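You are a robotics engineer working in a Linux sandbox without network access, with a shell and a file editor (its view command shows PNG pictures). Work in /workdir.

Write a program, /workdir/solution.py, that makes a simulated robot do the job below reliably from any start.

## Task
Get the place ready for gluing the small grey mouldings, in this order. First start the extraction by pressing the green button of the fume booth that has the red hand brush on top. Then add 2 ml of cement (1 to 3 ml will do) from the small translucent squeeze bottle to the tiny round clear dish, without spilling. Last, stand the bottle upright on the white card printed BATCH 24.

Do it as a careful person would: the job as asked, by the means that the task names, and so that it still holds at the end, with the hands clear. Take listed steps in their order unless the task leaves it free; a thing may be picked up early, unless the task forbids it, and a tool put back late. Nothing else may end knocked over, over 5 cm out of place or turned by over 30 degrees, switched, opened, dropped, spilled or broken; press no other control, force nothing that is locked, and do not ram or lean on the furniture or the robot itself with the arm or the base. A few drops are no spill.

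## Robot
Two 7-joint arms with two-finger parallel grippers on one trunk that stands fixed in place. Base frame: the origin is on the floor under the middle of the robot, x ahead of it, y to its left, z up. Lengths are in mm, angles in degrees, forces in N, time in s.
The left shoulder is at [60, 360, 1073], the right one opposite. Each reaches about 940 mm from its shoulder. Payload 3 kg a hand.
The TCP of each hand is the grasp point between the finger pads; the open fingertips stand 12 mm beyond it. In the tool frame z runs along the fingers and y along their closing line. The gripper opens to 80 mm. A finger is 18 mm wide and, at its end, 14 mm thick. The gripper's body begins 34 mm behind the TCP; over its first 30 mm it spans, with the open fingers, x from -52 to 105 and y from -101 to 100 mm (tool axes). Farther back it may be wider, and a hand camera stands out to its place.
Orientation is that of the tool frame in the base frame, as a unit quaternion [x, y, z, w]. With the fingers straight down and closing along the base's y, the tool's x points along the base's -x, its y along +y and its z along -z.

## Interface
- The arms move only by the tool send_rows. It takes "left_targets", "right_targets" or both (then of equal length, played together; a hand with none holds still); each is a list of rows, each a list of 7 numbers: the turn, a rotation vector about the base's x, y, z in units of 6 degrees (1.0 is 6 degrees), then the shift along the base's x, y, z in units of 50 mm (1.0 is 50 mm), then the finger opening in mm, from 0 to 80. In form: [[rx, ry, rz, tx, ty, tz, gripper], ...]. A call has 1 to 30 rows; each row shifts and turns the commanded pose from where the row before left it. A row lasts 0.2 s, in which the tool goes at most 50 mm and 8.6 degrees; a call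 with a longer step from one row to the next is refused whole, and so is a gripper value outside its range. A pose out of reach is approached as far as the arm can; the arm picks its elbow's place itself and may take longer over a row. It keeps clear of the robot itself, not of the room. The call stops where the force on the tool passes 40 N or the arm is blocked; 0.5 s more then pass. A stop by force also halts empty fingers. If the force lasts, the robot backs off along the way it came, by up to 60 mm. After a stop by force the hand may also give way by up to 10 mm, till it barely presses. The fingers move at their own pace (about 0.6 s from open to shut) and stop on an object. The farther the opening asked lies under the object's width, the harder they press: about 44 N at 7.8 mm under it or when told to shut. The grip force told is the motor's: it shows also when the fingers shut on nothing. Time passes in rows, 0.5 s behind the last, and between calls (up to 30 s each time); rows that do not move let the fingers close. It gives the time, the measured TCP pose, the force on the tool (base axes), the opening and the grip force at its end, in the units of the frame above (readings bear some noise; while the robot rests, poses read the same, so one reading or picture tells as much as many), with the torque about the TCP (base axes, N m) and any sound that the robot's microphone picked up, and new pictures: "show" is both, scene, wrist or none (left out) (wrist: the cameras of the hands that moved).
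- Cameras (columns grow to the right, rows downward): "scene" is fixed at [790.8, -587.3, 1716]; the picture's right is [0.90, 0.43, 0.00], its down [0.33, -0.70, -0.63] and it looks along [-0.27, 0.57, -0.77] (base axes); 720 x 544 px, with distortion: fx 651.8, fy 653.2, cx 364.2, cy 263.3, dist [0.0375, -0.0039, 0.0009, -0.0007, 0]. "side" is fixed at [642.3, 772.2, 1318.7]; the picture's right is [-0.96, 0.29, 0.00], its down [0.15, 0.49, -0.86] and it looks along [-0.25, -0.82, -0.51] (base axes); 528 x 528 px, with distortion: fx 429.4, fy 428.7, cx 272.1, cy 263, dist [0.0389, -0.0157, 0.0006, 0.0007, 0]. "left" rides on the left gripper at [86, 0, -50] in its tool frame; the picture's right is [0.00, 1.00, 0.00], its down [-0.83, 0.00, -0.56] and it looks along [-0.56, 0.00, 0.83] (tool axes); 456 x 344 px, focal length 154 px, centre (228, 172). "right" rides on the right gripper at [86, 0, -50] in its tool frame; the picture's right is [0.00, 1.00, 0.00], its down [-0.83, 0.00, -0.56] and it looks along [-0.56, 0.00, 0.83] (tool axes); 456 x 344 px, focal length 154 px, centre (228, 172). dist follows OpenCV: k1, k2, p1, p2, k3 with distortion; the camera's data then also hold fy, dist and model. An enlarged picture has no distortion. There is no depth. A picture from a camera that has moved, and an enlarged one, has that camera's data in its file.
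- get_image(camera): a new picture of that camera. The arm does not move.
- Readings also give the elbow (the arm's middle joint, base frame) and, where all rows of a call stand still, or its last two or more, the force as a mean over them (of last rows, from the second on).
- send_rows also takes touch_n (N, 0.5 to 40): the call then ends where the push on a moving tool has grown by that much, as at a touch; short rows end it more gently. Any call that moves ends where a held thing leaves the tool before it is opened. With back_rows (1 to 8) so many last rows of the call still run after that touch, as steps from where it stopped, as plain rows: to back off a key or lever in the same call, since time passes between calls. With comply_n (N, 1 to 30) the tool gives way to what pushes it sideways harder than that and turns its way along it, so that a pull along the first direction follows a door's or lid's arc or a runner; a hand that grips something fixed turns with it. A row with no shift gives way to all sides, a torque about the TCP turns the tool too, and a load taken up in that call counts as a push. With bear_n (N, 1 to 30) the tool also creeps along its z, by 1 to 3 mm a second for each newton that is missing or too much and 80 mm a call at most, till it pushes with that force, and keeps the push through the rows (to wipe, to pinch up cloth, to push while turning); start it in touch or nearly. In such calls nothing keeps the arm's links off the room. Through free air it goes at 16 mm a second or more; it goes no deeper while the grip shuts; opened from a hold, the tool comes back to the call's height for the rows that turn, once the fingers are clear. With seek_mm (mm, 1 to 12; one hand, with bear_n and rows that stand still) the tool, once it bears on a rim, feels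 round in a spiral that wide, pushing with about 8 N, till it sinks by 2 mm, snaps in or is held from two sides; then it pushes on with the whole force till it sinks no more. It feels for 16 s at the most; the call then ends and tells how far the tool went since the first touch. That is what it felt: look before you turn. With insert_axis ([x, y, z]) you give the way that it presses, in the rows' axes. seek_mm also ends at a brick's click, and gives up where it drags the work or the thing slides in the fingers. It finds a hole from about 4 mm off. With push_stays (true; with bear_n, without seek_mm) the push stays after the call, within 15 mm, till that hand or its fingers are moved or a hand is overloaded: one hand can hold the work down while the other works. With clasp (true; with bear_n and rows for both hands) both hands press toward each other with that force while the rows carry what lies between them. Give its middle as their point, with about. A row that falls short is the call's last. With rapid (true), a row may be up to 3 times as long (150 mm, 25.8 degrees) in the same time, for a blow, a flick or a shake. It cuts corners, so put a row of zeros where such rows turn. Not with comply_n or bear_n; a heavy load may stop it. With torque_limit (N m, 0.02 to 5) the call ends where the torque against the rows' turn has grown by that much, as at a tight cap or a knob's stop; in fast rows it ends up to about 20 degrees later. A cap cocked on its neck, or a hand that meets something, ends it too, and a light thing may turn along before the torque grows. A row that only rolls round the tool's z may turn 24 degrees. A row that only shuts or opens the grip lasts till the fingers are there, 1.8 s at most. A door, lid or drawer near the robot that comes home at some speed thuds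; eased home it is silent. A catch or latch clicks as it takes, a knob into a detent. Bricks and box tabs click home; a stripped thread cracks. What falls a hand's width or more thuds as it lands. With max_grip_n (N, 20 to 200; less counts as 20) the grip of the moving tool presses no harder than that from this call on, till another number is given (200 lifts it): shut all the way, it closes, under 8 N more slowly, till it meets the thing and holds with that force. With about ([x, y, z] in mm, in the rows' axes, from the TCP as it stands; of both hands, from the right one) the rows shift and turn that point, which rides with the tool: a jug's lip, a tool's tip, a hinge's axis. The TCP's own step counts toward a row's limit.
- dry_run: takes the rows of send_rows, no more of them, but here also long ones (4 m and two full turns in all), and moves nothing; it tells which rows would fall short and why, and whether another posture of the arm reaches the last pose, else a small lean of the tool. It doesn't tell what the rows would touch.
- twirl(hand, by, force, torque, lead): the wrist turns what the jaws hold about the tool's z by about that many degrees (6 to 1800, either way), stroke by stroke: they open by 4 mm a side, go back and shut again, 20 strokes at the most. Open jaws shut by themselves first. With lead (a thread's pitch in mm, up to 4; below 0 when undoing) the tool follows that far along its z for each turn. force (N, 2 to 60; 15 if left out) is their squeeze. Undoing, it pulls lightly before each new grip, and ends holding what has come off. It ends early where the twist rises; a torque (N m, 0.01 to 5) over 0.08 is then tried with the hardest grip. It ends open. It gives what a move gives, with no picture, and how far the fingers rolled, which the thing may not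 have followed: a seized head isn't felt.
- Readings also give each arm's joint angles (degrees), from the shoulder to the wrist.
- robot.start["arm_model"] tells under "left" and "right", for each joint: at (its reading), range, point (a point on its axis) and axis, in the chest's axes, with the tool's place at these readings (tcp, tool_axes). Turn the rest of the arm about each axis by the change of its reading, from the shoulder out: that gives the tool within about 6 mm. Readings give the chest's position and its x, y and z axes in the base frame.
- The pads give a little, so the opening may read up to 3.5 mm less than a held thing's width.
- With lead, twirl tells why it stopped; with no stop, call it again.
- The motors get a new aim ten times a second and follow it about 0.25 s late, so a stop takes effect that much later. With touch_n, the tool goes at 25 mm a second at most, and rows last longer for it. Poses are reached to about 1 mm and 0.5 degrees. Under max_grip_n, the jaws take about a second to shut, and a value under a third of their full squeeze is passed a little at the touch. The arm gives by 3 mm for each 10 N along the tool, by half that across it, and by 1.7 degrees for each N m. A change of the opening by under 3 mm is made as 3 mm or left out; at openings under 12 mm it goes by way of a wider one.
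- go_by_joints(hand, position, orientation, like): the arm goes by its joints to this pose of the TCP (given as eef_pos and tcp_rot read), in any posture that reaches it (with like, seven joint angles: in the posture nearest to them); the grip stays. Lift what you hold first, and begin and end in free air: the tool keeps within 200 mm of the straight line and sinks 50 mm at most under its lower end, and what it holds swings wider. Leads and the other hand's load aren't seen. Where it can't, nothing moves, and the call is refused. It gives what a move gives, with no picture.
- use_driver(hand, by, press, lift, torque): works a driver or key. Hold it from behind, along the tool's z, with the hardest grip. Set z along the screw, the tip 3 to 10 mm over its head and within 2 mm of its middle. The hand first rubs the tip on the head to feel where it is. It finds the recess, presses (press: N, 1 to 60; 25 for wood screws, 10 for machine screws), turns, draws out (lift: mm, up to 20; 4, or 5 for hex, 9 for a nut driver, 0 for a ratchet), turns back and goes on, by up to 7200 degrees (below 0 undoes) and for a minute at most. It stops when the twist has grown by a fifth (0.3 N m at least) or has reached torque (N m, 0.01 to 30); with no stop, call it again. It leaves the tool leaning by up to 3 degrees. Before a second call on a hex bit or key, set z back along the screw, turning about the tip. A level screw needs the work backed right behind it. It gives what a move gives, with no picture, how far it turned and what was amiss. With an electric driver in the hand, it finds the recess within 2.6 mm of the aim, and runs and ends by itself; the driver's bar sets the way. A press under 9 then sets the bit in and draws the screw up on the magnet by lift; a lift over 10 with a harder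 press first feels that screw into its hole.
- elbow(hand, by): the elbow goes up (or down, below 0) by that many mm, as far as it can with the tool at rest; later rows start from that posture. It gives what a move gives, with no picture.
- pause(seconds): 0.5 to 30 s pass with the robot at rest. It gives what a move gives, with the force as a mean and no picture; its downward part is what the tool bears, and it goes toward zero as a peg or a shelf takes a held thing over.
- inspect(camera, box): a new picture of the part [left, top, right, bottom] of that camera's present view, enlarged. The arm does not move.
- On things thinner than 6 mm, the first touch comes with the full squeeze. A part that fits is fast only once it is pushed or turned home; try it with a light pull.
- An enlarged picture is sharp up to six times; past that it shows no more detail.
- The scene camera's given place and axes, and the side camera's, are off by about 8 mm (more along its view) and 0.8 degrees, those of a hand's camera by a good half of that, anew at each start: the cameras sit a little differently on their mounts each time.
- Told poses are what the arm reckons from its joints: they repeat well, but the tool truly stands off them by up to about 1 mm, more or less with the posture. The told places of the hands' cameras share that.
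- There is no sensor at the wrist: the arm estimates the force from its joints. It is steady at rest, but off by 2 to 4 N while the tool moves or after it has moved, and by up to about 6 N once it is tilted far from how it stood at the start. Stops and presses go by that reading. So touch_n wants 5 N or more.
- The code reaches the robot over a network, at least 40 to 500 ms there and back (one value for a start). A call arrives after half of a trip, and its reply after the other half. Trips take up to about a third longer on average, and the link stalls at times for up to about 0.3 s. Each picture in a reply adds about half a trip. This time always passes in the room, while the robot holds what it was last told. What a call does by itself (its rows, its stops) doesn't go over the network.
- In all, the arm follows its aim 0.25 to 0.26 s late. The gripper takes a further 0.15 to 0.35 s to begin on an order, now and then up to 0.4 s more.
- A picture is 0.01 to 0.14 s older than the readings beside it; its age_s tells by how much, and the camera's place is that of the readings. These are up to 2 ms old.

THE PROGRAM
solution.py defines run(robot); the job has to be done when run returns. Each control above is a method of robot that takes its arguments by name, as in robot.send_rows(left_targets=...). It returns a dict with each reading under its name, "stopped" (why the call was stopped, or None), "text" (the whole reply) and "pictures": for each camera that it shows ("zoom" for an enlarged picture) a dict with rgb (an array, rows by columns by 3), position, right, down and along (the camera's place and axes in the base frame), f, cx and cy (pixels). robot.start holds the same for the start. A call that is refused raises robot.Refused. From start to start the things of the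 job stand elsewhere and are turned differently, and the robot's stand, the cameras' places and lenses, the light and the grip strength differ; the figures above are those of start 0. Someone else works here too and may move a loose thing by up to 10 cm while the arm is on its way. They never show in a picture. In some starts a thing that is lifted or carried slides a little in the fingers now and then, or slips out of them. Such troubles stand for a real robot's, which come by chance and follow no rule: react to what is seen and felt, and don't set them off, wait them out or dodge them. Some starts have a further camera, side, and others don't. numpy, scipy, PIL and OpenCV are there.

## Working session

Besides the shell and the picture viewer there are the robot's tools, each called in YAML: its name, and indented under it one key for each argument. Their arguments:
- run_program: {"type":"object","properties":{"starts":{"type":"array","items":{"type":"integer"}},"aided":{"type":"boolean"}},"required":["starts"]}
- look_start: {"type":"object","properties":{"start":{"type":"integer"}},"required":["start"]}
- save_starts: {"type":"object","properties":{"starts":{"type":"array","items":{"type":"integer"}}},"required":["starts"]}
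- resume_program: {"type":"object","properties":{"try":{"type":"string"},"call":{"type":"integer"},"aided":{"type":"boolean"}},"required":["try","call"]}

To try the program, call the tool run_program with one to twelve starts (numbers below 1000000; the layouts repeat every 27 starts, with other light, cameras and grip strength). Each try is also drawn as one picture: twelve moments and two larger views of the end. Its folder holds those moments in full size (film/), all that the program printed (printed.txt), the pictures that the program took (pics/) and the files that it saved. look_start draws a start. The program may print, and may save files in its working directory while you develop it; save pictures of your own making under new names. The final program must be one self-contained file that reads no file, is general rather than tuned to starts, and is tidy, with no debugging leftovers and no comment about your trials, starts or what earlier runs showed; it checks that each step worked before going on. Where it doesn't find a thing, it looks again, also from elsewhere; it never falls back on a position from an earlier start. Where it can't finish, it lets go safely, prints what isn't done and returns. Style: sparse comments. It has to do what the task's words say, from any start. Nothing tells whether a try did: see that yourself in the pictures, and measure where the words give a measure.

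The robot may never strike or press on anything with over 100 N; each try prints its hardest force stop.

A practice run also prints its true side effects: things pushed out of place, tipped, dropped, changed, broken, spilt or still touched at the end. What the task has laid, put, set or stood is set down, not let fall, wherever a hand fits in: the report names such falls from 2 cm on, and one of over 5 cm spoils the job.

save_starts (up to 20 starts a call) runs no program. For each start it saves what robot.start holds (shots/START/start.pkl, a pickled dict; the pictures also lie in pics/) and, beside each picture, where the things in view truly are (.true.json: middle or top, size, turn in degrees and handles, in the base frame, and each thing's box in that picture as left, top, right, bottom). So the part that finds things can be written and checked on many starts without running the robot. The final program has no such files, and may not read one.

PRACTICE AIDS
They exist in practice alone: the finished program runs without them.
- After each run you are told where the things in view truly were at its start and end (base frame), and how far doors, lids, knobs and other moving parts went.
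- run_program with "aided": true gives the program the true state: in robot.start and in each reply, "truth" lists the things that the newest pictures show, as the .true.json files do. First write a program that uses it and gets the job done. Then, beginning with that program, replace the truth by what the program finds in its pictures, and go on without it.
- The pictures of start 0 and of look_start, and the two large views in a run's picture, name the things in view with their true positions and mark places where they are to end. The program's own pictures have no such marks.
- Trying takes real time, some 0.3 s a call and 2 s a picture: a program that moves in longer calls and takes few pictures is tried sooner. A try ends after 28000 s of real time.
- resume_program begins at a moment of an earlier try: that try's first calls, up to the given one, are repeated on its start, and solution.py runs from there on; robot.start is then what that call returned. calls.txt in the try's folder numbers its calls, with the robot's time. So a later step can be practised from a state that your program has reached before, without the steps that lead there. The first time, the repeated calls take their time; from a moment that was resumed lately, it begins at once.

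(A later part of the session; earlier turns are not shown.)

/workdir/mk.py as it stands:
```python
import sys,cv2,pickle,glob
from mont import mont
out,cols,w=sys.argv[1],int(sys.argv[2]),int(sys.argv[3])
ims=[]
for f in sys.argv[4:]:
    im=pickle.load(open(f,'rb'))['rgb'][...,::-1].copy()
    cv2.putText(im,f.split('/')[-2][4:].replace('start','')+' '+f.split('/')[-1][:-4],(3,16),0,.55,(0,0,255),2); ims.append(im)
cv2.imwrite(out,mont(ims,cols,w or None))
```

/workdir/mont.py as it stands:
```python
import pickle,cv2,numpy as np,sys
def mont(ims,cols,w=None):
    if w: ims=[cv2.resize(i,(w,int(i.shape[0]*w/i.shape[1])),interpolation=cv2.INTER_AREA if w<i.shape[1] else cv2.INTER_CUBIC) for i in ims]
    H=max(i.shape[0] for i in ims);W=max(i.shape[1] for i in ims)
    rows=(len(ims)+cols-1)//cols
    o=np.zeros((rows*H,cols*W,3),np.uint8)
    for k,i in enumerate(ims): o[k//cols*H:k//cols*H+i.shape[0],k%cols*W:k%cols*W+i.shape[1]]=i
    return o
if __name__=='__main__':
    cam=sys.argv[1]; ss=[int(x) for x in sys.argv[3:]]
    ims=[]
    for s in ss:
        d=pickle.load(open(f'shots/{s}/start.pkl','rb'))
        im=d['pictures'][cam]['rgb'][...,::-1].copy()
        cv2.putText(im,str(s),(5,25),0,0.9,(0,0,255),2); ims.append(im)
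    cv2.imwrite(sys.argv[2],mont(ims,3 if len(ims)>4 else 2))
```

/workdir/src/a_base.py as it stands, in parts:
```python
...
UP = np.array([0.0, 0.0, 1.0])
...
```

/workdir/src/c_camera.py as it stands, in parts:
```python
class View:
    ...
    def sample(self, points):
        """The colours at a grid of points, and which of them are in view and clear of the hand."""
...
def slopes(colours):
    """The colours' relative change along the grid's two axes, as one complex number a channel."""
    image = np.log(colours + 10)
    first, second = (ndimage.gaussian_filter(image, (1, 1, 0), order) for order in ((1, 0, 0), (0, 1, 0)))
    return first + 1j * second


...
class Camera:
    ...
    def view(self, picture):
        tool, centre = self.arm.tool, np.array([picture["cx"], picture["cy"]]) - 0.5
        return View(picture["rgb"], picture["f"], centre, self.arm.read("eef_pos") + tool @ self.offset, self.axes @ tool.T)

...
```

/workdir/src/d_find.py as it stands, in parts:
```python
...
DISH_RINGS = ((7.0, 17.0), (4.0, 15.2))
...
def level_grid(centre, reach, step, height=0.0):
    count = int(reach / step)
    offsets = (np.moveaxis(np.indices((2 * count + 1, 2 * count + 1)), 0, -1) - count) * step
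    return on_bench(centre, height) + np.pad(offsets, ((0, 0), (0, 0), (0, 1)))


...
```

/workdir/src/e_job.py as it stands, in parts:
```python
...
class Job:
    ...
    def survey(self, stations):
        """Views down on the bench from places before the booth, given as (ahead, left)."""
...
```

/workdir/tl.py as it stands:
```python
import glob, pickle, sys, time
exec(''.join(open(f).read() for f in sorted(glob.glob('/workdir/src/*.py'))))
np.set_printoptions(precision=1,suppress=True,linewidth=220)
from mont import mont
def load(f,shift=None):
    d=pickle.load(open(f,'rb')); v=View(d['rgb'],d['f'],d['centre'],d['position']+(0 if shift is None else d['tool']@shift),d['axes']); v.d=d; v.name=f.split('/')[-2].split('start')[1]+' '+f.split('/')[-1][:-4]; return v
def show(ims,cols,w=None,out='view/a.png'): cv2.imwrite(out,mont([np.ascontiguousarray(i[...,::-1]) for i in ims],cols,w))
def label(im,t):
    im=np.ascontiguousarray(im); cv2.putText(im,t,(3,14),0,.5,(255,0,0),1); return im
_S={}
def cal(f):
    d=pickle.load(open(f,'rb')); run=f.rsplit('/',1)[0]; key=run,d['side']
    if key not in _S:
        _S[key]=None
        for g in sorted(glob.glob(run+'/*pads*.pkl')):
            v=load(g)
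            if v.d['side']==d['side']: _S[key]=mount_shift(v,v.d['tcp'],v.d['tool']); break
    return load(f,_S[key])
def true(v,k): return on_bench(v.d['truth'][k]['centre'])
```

run_program:
  starts: [55,61,68]
  aided: true

```text
start 55: the program ran to its end; ended at 222 s after 122 calls; force stops 0; side effects: none; picture: runs/020_start55/film.png
truly, at the start (base frame, mm): green start button of the left fume booth middle [844.0, -213.0, 898.0], slid to -0.0 (shut 0.0, open 4.0); squeeze bottle of plastic cement middle [570.0, 122.0, 791.0], turned -160.0 degrees; clear cement dish middle [685.0, 395.0, 753.0], turned 120.0 degrees; batch card middle [362.0, 191.0, 751.0], turned 153.0 degrees; sheet of paper with paint spots middle [908.0, 405.0, 1060.0], its own corners [[854.0, 456.0, 1060.0], [862.0, 346.0, 1060.0], [962.0, 353.0, 1060.0], [954.0, 463.0, 1060.0]], 100% lying open; plain-headed moulding middle [650.0, 277.0, 754.0], turned -65.0 degrees; cone peg middle [620.0, 221.0, 752.0], turned 10.0 degrees; cone peg middle [606.0, 220.0, 752.0], turned -70.0 degrees; cone peg middle [632.0, 208.0, 752.0], turned -120.0 degrees; cone peg middle [586.0, 204.0, 752.0], turned 150.0 degrees; cone peg middle [602.0, 201.0, 752.0], turned 160.0 degrees; cone peg middle [630.0, 192.0, 752.0], turned 110.0 degrees; cone peg middle [615.0, 195.0, 752.0], turned -10.0 degrees; cone peg middle [594.0, 187.0, 752.0], turned -30.0 degrees; cone peg middle [607.0, 181.0, 752.0], turned 25.0 degrees; cone peg middle [586.0, 173.0, 752.0], turned 70.0 degrees
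truly, at the end (base frame, mm): green start button of the left fume booth middle [844.0, -213.0, 898.0], slid to -0.0 (shut 0.0, open 4.0); squeeze bottle of plastic cement middle [361.0, 191.0, 794.0], turned 79.0 degrees; clear cement dish middle [686.0, 395.0, 753.0], turned 120.0 degrees; batch card middle [362.0, 191.0, 751.0], turned 153.0 degrees
truly, parts that move: green start button of the left fume booth slides from 0 (shut) to 4 (open) mm: -0 at the start, -0 to 3.7 on the way, -0 at the end; red stop button of the left fume booth slides from 0 (shut) to 4 (open) mm: -0 at the start, -0 to -0 on the way, -0 at the end; fan speed knob of the left fume booth turns from 0 (shut) to 120 (open) degrees: 0 at the start, 0 to 0 on the way, 0 at the end; thumb key of the lighter slides from 0 (shut) to 5 (open) mm: -0 at the start, -0 to -0 on the way, -0 at the end
survey| 46 b 0.45 e0.6 | 52 c 0.71 e0.3 | 58 d 0.24 e342.7 | 62 b 0.39 e0.3 | h1.1| 18.5 (38.3:12.1) 18.7 h1.6| 85 d NO 0.19 e345.0 | survey| 102 d NO 0.12 e51.5 d53| 106 d NO 0.20 e345.3 | 108 d NO 0.16 e224.7 | 110 d NO 0.13 e143.4 d8| 113 d NO 0.16 e210.6 d60| 115 d NO 0.12 e286.7 d38| 118 d NO 0.13 e370.4 d17| 122 d NO 0.12 e217.2 d12| 127 d NO 0.14 e534.6 d29| 129 d NO 0.12 e489.4 d36| 134 d NO 0.16 e168.0 | 137 d NO 0.16 e129.4 d15| survey| 155 d NO 0.11 e250.1 d12| 157 d NO 0.14 e225.0 d8| 160 d 0.30 e1.2 | 168 d 0.36 e0.5 | h0.2| 
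SQ (38.3:11.8) (38.3:12.5) 19.2 given 1.78| h1.0| 206 c 0.60 e0.7 | h0.6| touch 0.8| 217 b 0.39 e0.6 | Done: the extraction is on, about 1.8 ml were added, and the bottle stands on the card.

start 61: the program ran to its end; ended at 146 s after 70 calls; force stops 0; side effects: none; picture: runs/020_start61/film.png
truly, at the start (base frame, mm): green start button of the left fume booth middle [411.0, -783.0, 898.0], slid to -0.0 (shut 0.0, open 4.0); squeeze bottle of plastic cement middle [536.0, -177.0, 791.0], turned -142.0 degrees; clear cement dish middle [388.0, -242.0, 753.0], turned 122.0 degrees; batch card middle [482.0, 11.0, 751.0], turned 17.0 degrees; black-headed moulding middle [385.0, -462.0, 754.0], turned 155.0 degrees; black-headed moulding middle [390.0, -478.0, 754.0], turned 65.0 degrees; black-headed moulding middle [405.0, -451.0, 754.0], turned 105.0 degrees; black-headed moulding middle [394.0, -495.0, 754.0], turned 125.0 degrees; black-headed moulding middle [425.0, -449.0, 754.0], turned 65.0 degrees; black-headed moulding middle [445.0, -455.0, 754.0], turned 15.0 degrees; red stop button of the left fume booth middle [407.0, -787.0, 985.0], slid to -0.0 (shut 0.0, open 4.0); black-headed moulding middle [465.0, -470.0, 754.0], turned 115.0 degrees; black-headed moulding middle [477.0, -491.0, 754.0], turned -5.0 degrees; black-headed moulding middle [495.0, -511.0, 754.0], turned -55.0 degrees; cone peg middle [549.0, -308.0, 752.0], turned -115.0 degrees; black-headed moulding middle [512.0, -505.0, 754.0], turned 15.0 degrees
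truly, at the end (base frame, mm): green start button of the left fume booth middle [411.0, -783.0, 898.0], slid to -0.0 (shut 0.0, open 4.0); squeeze bottle of plastic cement middle [482.0, 12.0, 794.0], turned 113.0 degrees; clear cement dish middle [388.0, -242.0, 753.0], turned 122.0 degrees; batch card middle [482.0, 11.0, 751.0], turned 17.0 degrees; red stop button of the left fume booth middle [407.0, -787.0, 985.0], slid to -0.0 (shut 0.0, open 4.0)
truly, parts that move: green start button of the left fume booth slides from 0 (shut) to 4 (open) mm: -0 at the start, -0 to 4 on the way, -0 at the end; red stop button of the left fume booth slides from 0 (shut) to 4 (open) mm: -0 at the start, -0 to -0 on the way, -0 at the end; fan speed knob of the left fume booth turns from 0 (shut) to 120 (open) degrees: 0 at the start, 0 to 0 on the way, 0 at the end
survey| 52 b 0.64 e0.7 | 56 c 0.72 e1.0 | 63 d 0.88 e0.6 | 70 b 0.40 e1.6 | h0.8| 18.7 (38.1:12.1) 18.8 h0.8| 92 d 0.88 e1.0 | h0.7| 
SQ (38.1:12.4) (38.1:12.5) 18.8 given 1.54| h0.6| 130 c 0.59 e1.2 | h0.1| touch 0.6| 140 b 0.39 e0.8 | Done: the extraction is on, about 1.5 ml were added, and the bottle stands on the card.

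start 68: the program ran to its end; ended at 152 s after 74 calls; force stops 0; side effects: none; picture: runs/020_start68/film.png
truly, at the start (base frame, mm): green start button of the left fume booth middle [844.0, -163.0, 898.0], slid to -0.0 (shut 0.0, open 4.0); squeeze bottle of plastic cement middle [585.0, 164.0, 791.0], turned 124.0 degrees; clear cement dish middle [649.0, 461.0, 753.0], turned 143.0 degrees; batch card middle [388.0, 247.0, 751.0], turned 77.0 degrees; red stop button of the left fume booth middle [844.0, -169.0, 985.0], slid to -0.0 (shut 0.0, open 4.0); fan speed knob of the left fume booth middle [841.0, -169.0, 820.0], turned to 0.0 degrees (shut 0.0, open 120.0); big blue parts bin middle [639.0, -257.0, 790.0], turned -95.0 degrees; cone peg middle [606.0, 270.0, 752.0], turned -70.0 degrees; plain-headed moulding middle [650.0, 327.0, 754.0], turned -65.0 degrees; cone peg middle [586.0, 254.0, 752.0], turned 150.0 degrees; cone peg middle [620.0, 271.0, 752.0], turned 10.0 degrees; cone peg middle [602.0, 251.0, 752.0], turned 160.0 degrees; sheet of paper with paint spots middle [908.0, 455.0, 1060.0], its own corners [[854.0, 506.0, 1060.0], [862.0, 396.0, 1060.0], [962.0, 403.0, 1060.0], [954.0, 513.0, 1060.0]], 100% lying open; cone peg middle [632.0, 258.0, 752.0], turned -120.0 degrees; cone peg middle [594.0, 237.0, 752.0], turned -30.0 degrees; cone peg middle [615.0, 245.0, 752.0], turned -10.0 degrees
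truly, at the end (base frame, mm): green start button of the left fume booth middle [844.0, -163.0, 898.0], slid to -0.0 (shut 0.0, open 4.0); squeeze bottle of plastic cement middle [388.0, 247.0, 794.0], turned -11.0 degrees; clear cement dish middle [649.0, 461.0, 753.0], turned 143.0 degrees; batch card middle [388.0, 247.0, 751.0], turned 77.0 degrees
truly, parts that move: green start button of the left fume booth slides from 0 (shut) to 4 (open) mm: -0 at the start, -0 to 3.7 on the way, -0 at the end; red stop button of the left fume booth slides from 0 (shut) to 4 (open) mm: -0 at the start, -0 to -0 on the way, -0 at the end; fan speed knob of the left fume booth turns from 0 (shut) to 120 (open) degrees: 0 at the start, 0 to 0 on the way, 0 at the end
survey| 44 b 0.49 e0.3 | 48 c 0.70 e0.7 | 55 d NO 0.16 e366.7 d6| 59 d 0.34 e0.6 | 62 b 0.27 e1.9 | h2.0| 15.9 (38.8:11.5) 15.9 (39.4:11.5) 16.5 (39.7:8.4) 15.2 h2.0| 100 d 0.30 e1.3 | h0.2| 
SQ (39.7:8.0) (39.7:8.6) 15.6 given 1.86| h0.6| 137 c 0.61 e0.3 | h0.1| notouch 0.2| 148 b 0.29 e0.6 | Done: the extraction is on, about 1.9 ml were added, and the bottle stands on the card.
```

```bash
cd /workdir && ls runs/020_start55 | tr '\n' ' '; python mk.py view/a.png 5 320 runs/020_start55/*_dish.pkl runs/020_start68/*_dish.pkl runs/020_start68/*_bottle.pkl
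```

```text
01_survey.pkl 02_survey.pkl 03_bottle.pkl 04_card.pkl 05_dish.pkl 06_bottle.pkl 07_hold.pkl 08_hold.pkl 09_before.pkl 10_dish.pkl 11_survey.pkl 12_survey.pkl 13_dish.pkl 14_dish.pkl 15_dish.pkl 16_dish.pkl 17_dish.pkl 18_dish.pkl 19_dish.pkl 20_dish.pkl 21_dish.pkl 22_dish.pkl 23_dish.pkl 24_dish.pkl 25_survey.pkl 26_survey.pkl 27_dish.pkl 28_dish.pkl 29_dish.pkl 30_before.pkl 31_dish.pkl 32_hold.pkl 33_pour.pkl 34_poured.pkl 35_afterwards.pkl 36_hold.pkl 37_card.pkl 38_hold.pkl 39_bottle.pkl calls.txt film film.png pics printed.txt solution.py 
```

View /workdir/view/a.png

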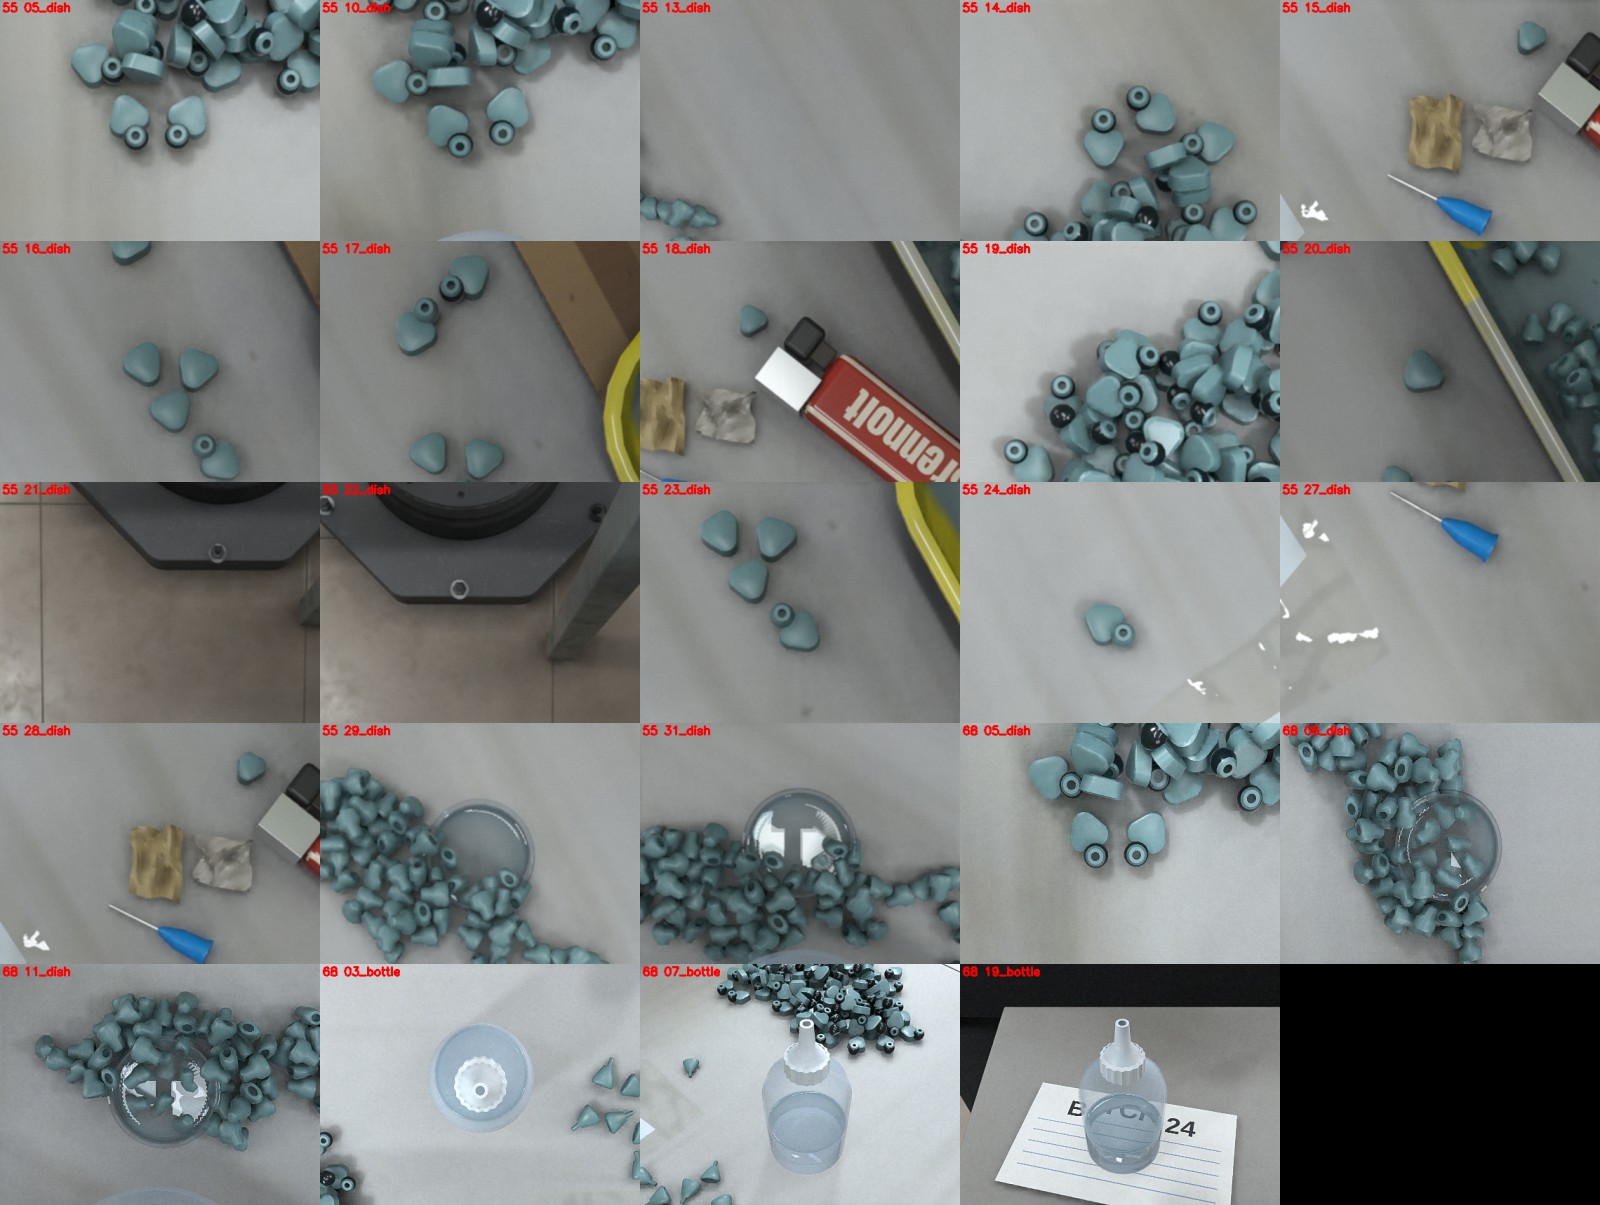

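```bash
cd /workdir && cat > t_dish3.py <<'EOF'
from tl import *
def opaque(col,seen,step,T):
    c=np.log(col+10); ref=np.median(c[seen&(c.mean(-1)>np.median(c.mean(-1)[seen]))],0) if seen.sum()>9 else 0; c=c-ref
    m=ndimage.gaussian_filter(c[...,1]-c[...,0],.5/step)>T
    return ndimage.binary_dilation(m,iterations=max(1,round(GROW/step)))
def rs(view,points,radius,N,T,floor,minvis):
    step=np.linalg.norm(points[0,1]-points[0,0]); colours,seen=view.sample(points)
    edges=(slopes(colours)**2).sum(-1); size=np.abs(edges)+1e-12
    free=~opaque(colours,seen,step,T)
    weight=seen*free*size/(size+floor*np.percentile(size[seen] if seen.any() else size,30))
    span=int(radius/step)+4; x,y=np.indices((2*span+1,2*span+1))-span
    band=np.exp(-.5*((np.hypot(x,y)-radius/step)/.8)**2); band/=band.sum(); radial=np.exp(-2j*np.arctan2(y,x))
    s=sum(signal.fftconvolve((weight*(edges/size)**n).astype(np.complex64),(band*radial**n).astype(np.complex64),'same').real for n in range(1,N+1))/N
    return s/np.maximum(signal.fftconvolve(1.*free,band,'same'),minvis)**POW
def scorer(v,c,reach,step): return np.mean([rs(v,level_grid(c,reach,step,h),r,*PAR) for h,r in DISH_RINGS],0)
def ev(v,c,reach,step,excl):
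    S=scorer(v,c,reach,step); P=level_grid(c,reach,step); t=true(v,'dish'); d=np.linalg.norm(P-t,axis=-1)
    sc=np.where(d<excl,S,0).max(); ob=np.linalg.norm(P-true(v,'bottle'),axis=-1)<50
    F=np.where((d>excl*1.5)&~ob,S,-1); pk=(F==ndimage.maximum_filter(F,int(40/step)))&(F>sc)
    return sc,F.max(),pk.sum()
SV=[cal(f) for r in('018_start28','018_start41','020_start55','020_start68','018_start35') for f in sorted(glob.glob(f'runs/{r}/*survey.pkl'))[1:4]]
CL=[cal(f) for r in('018_start28','018_start41','020_start55','020_start68','018_start35','020_start61') for f in sorted(glob.glob(f'runs/{r}/*_dish*.pkl')) if not('018' in f and '14_' in f)]
for *PAR,GROW,POW in eval(sys.argv[1]):
    print(PAR,GROW,POW); print('  survey',end=' ')
    for v in SV:
        g=v.d['truth']['green start button of the left']; u=np.array(g['axis']); c=np.array(g['handles'][0])-230*u+450*np.cross(UP,u)
        print('%.2f/%.2f r%d |'%ev(v,c,270,1,6),end=' ')
    R=np.array([ev(v,v.d.get('near',true(v,'dish')),55,.3,4) for v in CL]); print('\n  close',np.round(np.sort(R[:,0][R[:,0]>0]),2).tolist(),'false',np.round(np.sort(R[:,1])[-4:],2).tolist())
EOF
python t_dish3.py "((3,9,6,1,1,1),(3,.17,6,.45,1,1),(6,.17,6,.45,1,1),(6,.22,6,.45,1,1),(6,.13,6,.45,1,1))"
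```

```text
[3, 9, 6, 1] 1 1
  survey 0.23/0.32 r4 | 0.23/0.32 r7 | 0.16/0.31 r33 | 0.17/0.57 r11 | 0.21/0.37 r12 | 0.22/0.28 r3 | 0.65/0.29 r0 | 
  close [0.02, 0.29, 0.3, 0.3, 0.32, 0.34, 0.34, 0.36, 0.37, 0.81, 0.86, 0.88, 0.88] false [0.19, 0.2, 0.24, 0.25]
[3, 0.17, 6, 0.45] 1 1
  survey 0.42/0.64 r2 | 0.45/0.58 r2 | 0.32/0.57 r7 | 0.28/0.57 r5 | 0.40/0.55 r3 | 0.44/0.63 r1 | 0.65/0.42 r0 | 
  close [0.04, 0.41, 0.52, 0.54, 0.62, 0.62, 0.62, 0.63, 0.67, 0.81, 0.86, 0.88, 0.88] false [0.25, 0.26, 0.27, 0.3]
[6, 0.17, 6, 0.45] 1 1
  survey 0.27/0.40 r2 | 0.27/0.39 r3 | 0.21/0.42 r8 | 0.18/0.36 r5 | 0.28/0.39 r2 | 0.27/0.46 r2 | 0.49/0.30 r0 | 
  close [0.02, 0.32, 0.39, 0.4, 0.49, 0.51, 0.51, 0.52, 0.57, 0.71, 0.77, 0.78, 0.8] false [0.15, 0.16, 0.17, 0.19]
[6, 0.22, 6, 0.45] 1 1
  survey 0.22/0.35 r3 | 0.20/0.36 r7 | 0.16/0.41 r12 | 0.13/0.36 r11 | 0.23/0.36 r4 | 0.20/0.40 r4 | 0.49/0.22 r0 | 
  close [0.02, 0.3, 0.34, 0.35, 0.41, 0.41, 0.44, 0.44, 0.47, 0.71, 0.77, 0.78, 0.8] false [0.15, 0.15, 0.15, 0.19]
[6, 0.13, 6, 0.45] 1 1
  survey 0.29/0.32 r2 | 0.28/0.33 r2 | 0.23/0.38 r7 | 0.21/0.38 r4 | 0.30/0.38 r4 | 0.27/0.29 r2 | 0.49/0.32 r0 | 
  close [0.02, 0.33, 0.39, 0.43, 0.48, 0.49, 0.53, 0.54, 0.6, 0.71, 0.77, 0.78, 0.8] false [0.14, 0.17, 0.17, 0.19]
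```

```bash
cd /workdir && wc -l src/*.py && cat src/a_base.py src/b_motion.py
```

```text
   58 src/a_base.py
  221 src/b_motion.py
  152 src/c_camera.py
  148 src/d_find.py
  418 src/e_job.py
  997 total
"""Start the booth's extraction, dose cement into the dish, stand the bottle on the card."""
from collections import namedtuple
from functools import partial

import cv2
import numpy as np
from scipy import ndimage, signal
from scipy.spatial.transform import Rotation

# Lengths in mm, angles in degrees. A pose is (x, y, z, heading, pitch): the heading points to the
# hand camera's side, and the pitch swings the fingers from straight down toward the heading.
BENCH = 750.0
UP = np.array([0.0, 0.0, 1.0])
GOOD_MARGIN, LEAST_MARGIN = 20.0, 4.0
OPEN, SHUT = 80.0, 0.0


class Failure(Exception):
    pass


class NoWay(Failure):
    pass


class Slipped(Failure):
    pass


def flat(heading):
    a = np.radians(heading)
    return np.stack([np.cos(a), np.sin(a), np.zeros_like(a)], -1)


def bearing(vector):
    return np.degrees(np.arctan2(vector[1], vector[0]))


def wrap(angle, period=360.0):
    return (angle + period / 2) % period - period / 2


def on_bench(point, height=0.0):
    return np.array([point[0], point[1], BENCH + height])


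def attitude(heading, pitch):
    ahead = flat(heading)
    c, s = np.cos(np.radians(pitch))[..., None], np.sin(np.radians(pitch))[..., None]
    return np.stack([c * ahead + s * UP, np.cross(ahead, UP), s * ahead - c * UP], -1)


def pose(point, heading, pitch):
    return np.array([*point, heading, pitch], float)


def gap(a, b):
    return float(np.hypot(a[0] - b[0], a[1] - b[1]))


class Chain:
    """Kinematics of one arm, for many postures at once."""

    def __init__(self, start, side):
        model = start["arm_model"][side]
        chest, axes = np.array(start["chest position"]), np.array(start["chest axes"])
        self.zero = np.array(model["at"])
        self.limits = np.array(model["range"])
        self.points = np.array(model["point"]) @ axes + chest
        self.axes = np.array(model["axis"]) @ axes
        self.tcp = np.array(model["tcp"]) @ axes + chest
        self.tool = Rotation.from_matrix((np.array(model["tool_axes"]) @ axes).T).as_matrix()

    def forward(self, joints):
        turn, shift = np.tile(np.eye(3), (len(joints), 1, 1)), 0.0
        points, axes = [], []
        for point, axis, angle in zip(self.points, self.axes, np.radians(joints - self.zero).T):
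            points.append(turn @ point + shift)
            axes.append(turn @ axis)
            turn = turn @ Rotation.from_rotvec(np.outer(angle, axis)).as_matrix()
            shift = points[-1] - turn @ point
        return turn @ self.tcp + shift, turn @ self.tool, np.stack(points, 1), np.stack(axes, 1)

    def track(self, joints, poses):
        """Least-motion step to the poses; gives the joints, their places and the miss in mm."""
        wanted = attitude(poses[:, 3], poses[:, 4])
        for _ in range(3):
            tcp, tool, points, axes = self.forward(joints)
            twist = Rotation.from_matrix(wanted @ tool.transpose(0, 2, 1)).as_rotvec()
            miss = np.hstack([(poses[:, :3] - tcp) / 300, twist])
            jac = np.concatenate([np.cross(axes, tcp[:, None] - points) / 300, axes], 2)
            push = np.linalg.solve(jac.transpose(0, 2, 1) @ jac + 1e-4 * np.eye(6), miss[..., None])
            joints = joints + np.degrees(jac @ push)[..., 0]
        return joints, points, 300 * np.linalg.norm(miss, axis=1)


class Obstacles:
    """What stands about, as footprints with a top and a bottom height over the bench."""
    CELL, CORNER, SHAPE = 3.0, np.array([-300.0, -1200.0]), (530, 800)

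    def __init__(self):
        self.layers = {}
        self.cells = np.moveaxis(np.indices(self.SHAPE), 0, -1) * self.CELL + self.CORNER

    def put(self, name, mask, top, bottom=-BENCH):
        self.layers.pop(name, None)
        if mask.any():
            self.layers[name] = (ndimage.distance_transform_edt(~mask) * self.CELL, top, bottom)

    def disc(self, centre, radius):
        return np.linalg.norm(self.cells - centre[:2], axis=-1) <= radius

    def index(self, points):
        index = np.rint((points[..., :2] - self.CORNER) / self.CELL).astype(int)
        return tuple(np.moveaxis(np.clip(index, 0, np.array(self.SHAPE) - 1), -1, 0))

    def covered(self, points, names):
        return np.any([self.layers[name][0][self.index(points)] == 0 for name in names if name in self.layers], 0)

    def clearance(self, points, radii, skip=()):
        """Least gap to anything; heights are known better than outlines, so they count threefold."""
        i, j = self.index(points)
        height = points[..., 2] - BENCH
        free = 3 * (height - radii)
        for name, (distance, top, bottom) in self.layers.items():
            if name not in skip:
                over = np.maximum(height - top, bottom - height)
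                apart = np.hypot(distance[i, j], np.maximum(over, 0))
                free = np.minimum(free, np.maximum(apart - radii, 3 * (over - radii)))
        return free.min(-1)


# Outline of the hand in tool axes, as balls (x, y, z, radius).
HAND = np.array(
    [(x, y, z, 0) for x in (-10, 10) for y in (-56, -34, 34, 56) for z in (12, -15)]
    + [(x, y, z, 0) for x in (-32, 32) for y in range(-100, 101, 25) for z in (-36, -70, -100)]
    + [(x, y, z, 0) for x, z in ((-52, -43), (-52, -75), (101, -53), (112, -72), (78, -42))
       for y in (-24, -8, 8, 24)]
    + [(-72, y, -110, 0) for y in (-60, -30, 0, 30, 60)]
    + [(0, 0, z, 52) for z in (-140, -180, -215)], float)


class Link:
    """The robot, with its latest readings."""

    def __init__(self, robot):
        self.robot, self.state = robot, dict(robot.start)

    def call(self, control, **arguments):
        try:
            reply = getattr(self.robot, control)(**arguments)
        except self.robot.Refused as refusal:
            raise Failure(f"the robot refused a call ({refusal})") from None
        self.state.update(reply)
        return reply


class Arm:
    def __init__(self, link, side, obstacles):
        self.link, self.side, self.obstacles = link, side, obstacles
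        self.chain = Chain(link.robot.start, side)
        self.shoulder = self.chain.points[0]
        self.opening, self.hold = OPEN, None
        self.camera = Camera(self)

    def read(self, name):
        return np.array(self.link.state[f"{self.side}_{name}"], float)

    @property
    def tool(self):
        return Rotation.from_quat(self.read("tcp_rot")).as_matrix()

    @property
    def pose(self):
        x, y, z = self.tool.T
        return pose(self.read("eef_pos"), bearing([-y[1], y[0]]), np.degrees(np.arctan2(x[2], -z[2])))

    def rate(self, routes, skip, skip_from):
        """Worst margin on each route: degrees to a joint's limit, or mm to an obstacle."""
        balls = np.vstack([HAND, self.hold.balls()]) if self.hold else HAND
        joints = np.tile(self.read("joint angles"), (len(routes), 1))
        worst = np.full(len(routes), GOOD_MARGIN)
        along = np.linspace(0, 1, 5)[:, None]
        low, high = self.chain.limits.T
        at = np.tile(self.pose, (len(routes), 1))
        for leg, goal in enumerate(routes.transpose(1, 0, 2)):
            ignored = skip if leg >= skip_from else ()
            steps = int(np.max(np.abs(goal - at) / [15, 15, 15, 6, 6])) + 1
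            for share in np.arange(1, steps + 1) / steps:
                live = worst > 0
                if not live.any():
                    return worst
                now = (at + share * (goal - at))[live]
                moved, points, miss = self.chain.track(joints[live], now)
                hand = now[:, None, :3] + balls[:, :3] @ attitude(now[:, 3], now[:, 4]).transpose(0, 2, 1)
                forearm = points[:, None, 4] * (1 - along) + points[:, None, 3] * along
                worst[live] = np.min([
                    worst[live], 30 - 10 * miss, 40 - np.abs(moved - joints[live]).max(1),
                    np.minimum(moved - low, high - moved).min(1),
                    self.obstacles.clearance(hand, balls[:, 3], ignored),
                    self.obstacles.clearance(forearm, 72.0, ignored)], 0)
                joints[live] = moved
            at = goal
        return worst

    def choose(self, plans, bonus=0.0, leads=None, skip=()):
        """The best of the plans (lists of poses) as (its index, the way there, its poses)."""
        here, routes, indices = self.pose, [], []
        for index, plan in enumerate(np.array(plans, float)):
            for turns in (-720, -360, 0, 360, 720):
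                turned = plan + [0, 0, 0, turns, 0]
                if abs(turned[0, 3] - here[3]) <= 270:
                    for lead in (leads or self.free_leads)(here, turned[0]):
                        routes.append([*lead, *turned])
                        indices.append(index)
        routes, count = np.array(routes), len(lead)
        margins = self.rate(routes, skip, count + 1)
        steps = np.abs(np.diff(routes, axis=1, prepend=np.tile(here, (len(routes), 1, 1))))
        effort = (steps / [150, 150, 150, 60, 60]).sum((1, 2))
        merit = margins - 0.6 * effort + np.broadcast_to(bonus, len(plans))[indices]
        best = np.argmax(np.where(margins > LEAST_MARGIN, merit, -np.inf))
        if margins[best] <= LEAST_MARGIN:
            raise NoWay("no safe way for the arm was found")
        return indices[best], routes[best, :count + 1], routes[best, count + 1:]

    def free_leads(self, start, goal):
        """Ways through free air: straight, over the top, or by way of an easy posture."""
        def raised(p, z, pitch):
            return pose([p[0], p[1], max(p[2], z)], p[3], pitch)
        middle = (start + goal) / 2
        easy = pose(on_bench(self.shoulder, 330) + 420 * flat(bearing(middle[:3] - self.shoulder)), middle[3], 0)
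        return [[start, start, goal],
                [raised(start, BENCH + 200, start[4]), raised(middle, BENCH + 200, middle[4]),
                 raised(goal, BENCH + 200, goal[4])],
                [raised(start, BENCH + 200, start[4]), raised(middle, BENCH + 280, 0),
                 raised(goal, BENCH + 200, goal[4])],
                [raised(start, BENCH + 200, start[4]), easy, raised(goal, BENCH + 200, goal[4])]]

    def reach(self, poses, **options):
        """Go to the best one of the poses, and give its index."""
        index, way, _ = self.choose([[p] for p in poses], **options)
        self.go(way)
        return index

    def send(self, rows, **options):
        rows = [[*map(float, row), float(self.opening)] for row in rows]
        reply = self.link.call("send_rows", **{f"{self.side}_targets": rows}, **options)
        if "left the tool" in (reply["stopped"] or ""):
            raise Slipped("the bottle slipped out of the fingers")
        if reply["stopped"] and "touch_n" not in options:
            raise Failure(f"the arm was stopped ({reply['stopped']})")
        return reply

    def go(self, route, step=40.0, turn=7.0, **options):
        """Follow the poses, at so many mm and degrees a row at most."""
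        at, path = self.pose, []
        route = np.array(route, float)
        route[:, 3] -= 360 * round((route[0, 3] - at[3]) / 360)
        for goal in route:
            count = int(np.ceil(max(np.linalg.norm((goal - at)[:3]) / step, np.hypot(*(goal - at)[3:]) / turn) - 0.01))
            path += [at + (goal - at) * k / count for k in range(1, count + 1)]
            at = goal
        path = np.array(path or [at])
        for part in np.array_split(path, -(-len(path) // 30)):
            tools = np.concatenate([self.tool[None], attitude(part[:, 3], part[:, 4])])
            turns = Rotation.from_matrix(tools[1:] @ tools[:-1].transpose(0, 2, 1)).as_rotvec(degrees=True)
            shifts = np.diff(part[:, :3], axis=0, prepend=self.read("eef_pos")[None])
            reply = self.send(np.hstack([turns / 6, shifts / 50]), **options)
            if reply["stopped"]:
                break
            twist = np.degrees(Rotation.from_matrix(self.tool @ tools[-1].T).magnitude())
            if np.linalg.norm(self.read("eef_pos") - part[-1, :3]) > 7 or twist > 3:
                raise Failure("the arm fell short of its aim")
        return reply

    def fingers(self, opening, rows=4, **options):
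        self.opening = opening
        self.send(np.zeros((rows, 6)), **options)
        return float(self.read("grip_force"))
```

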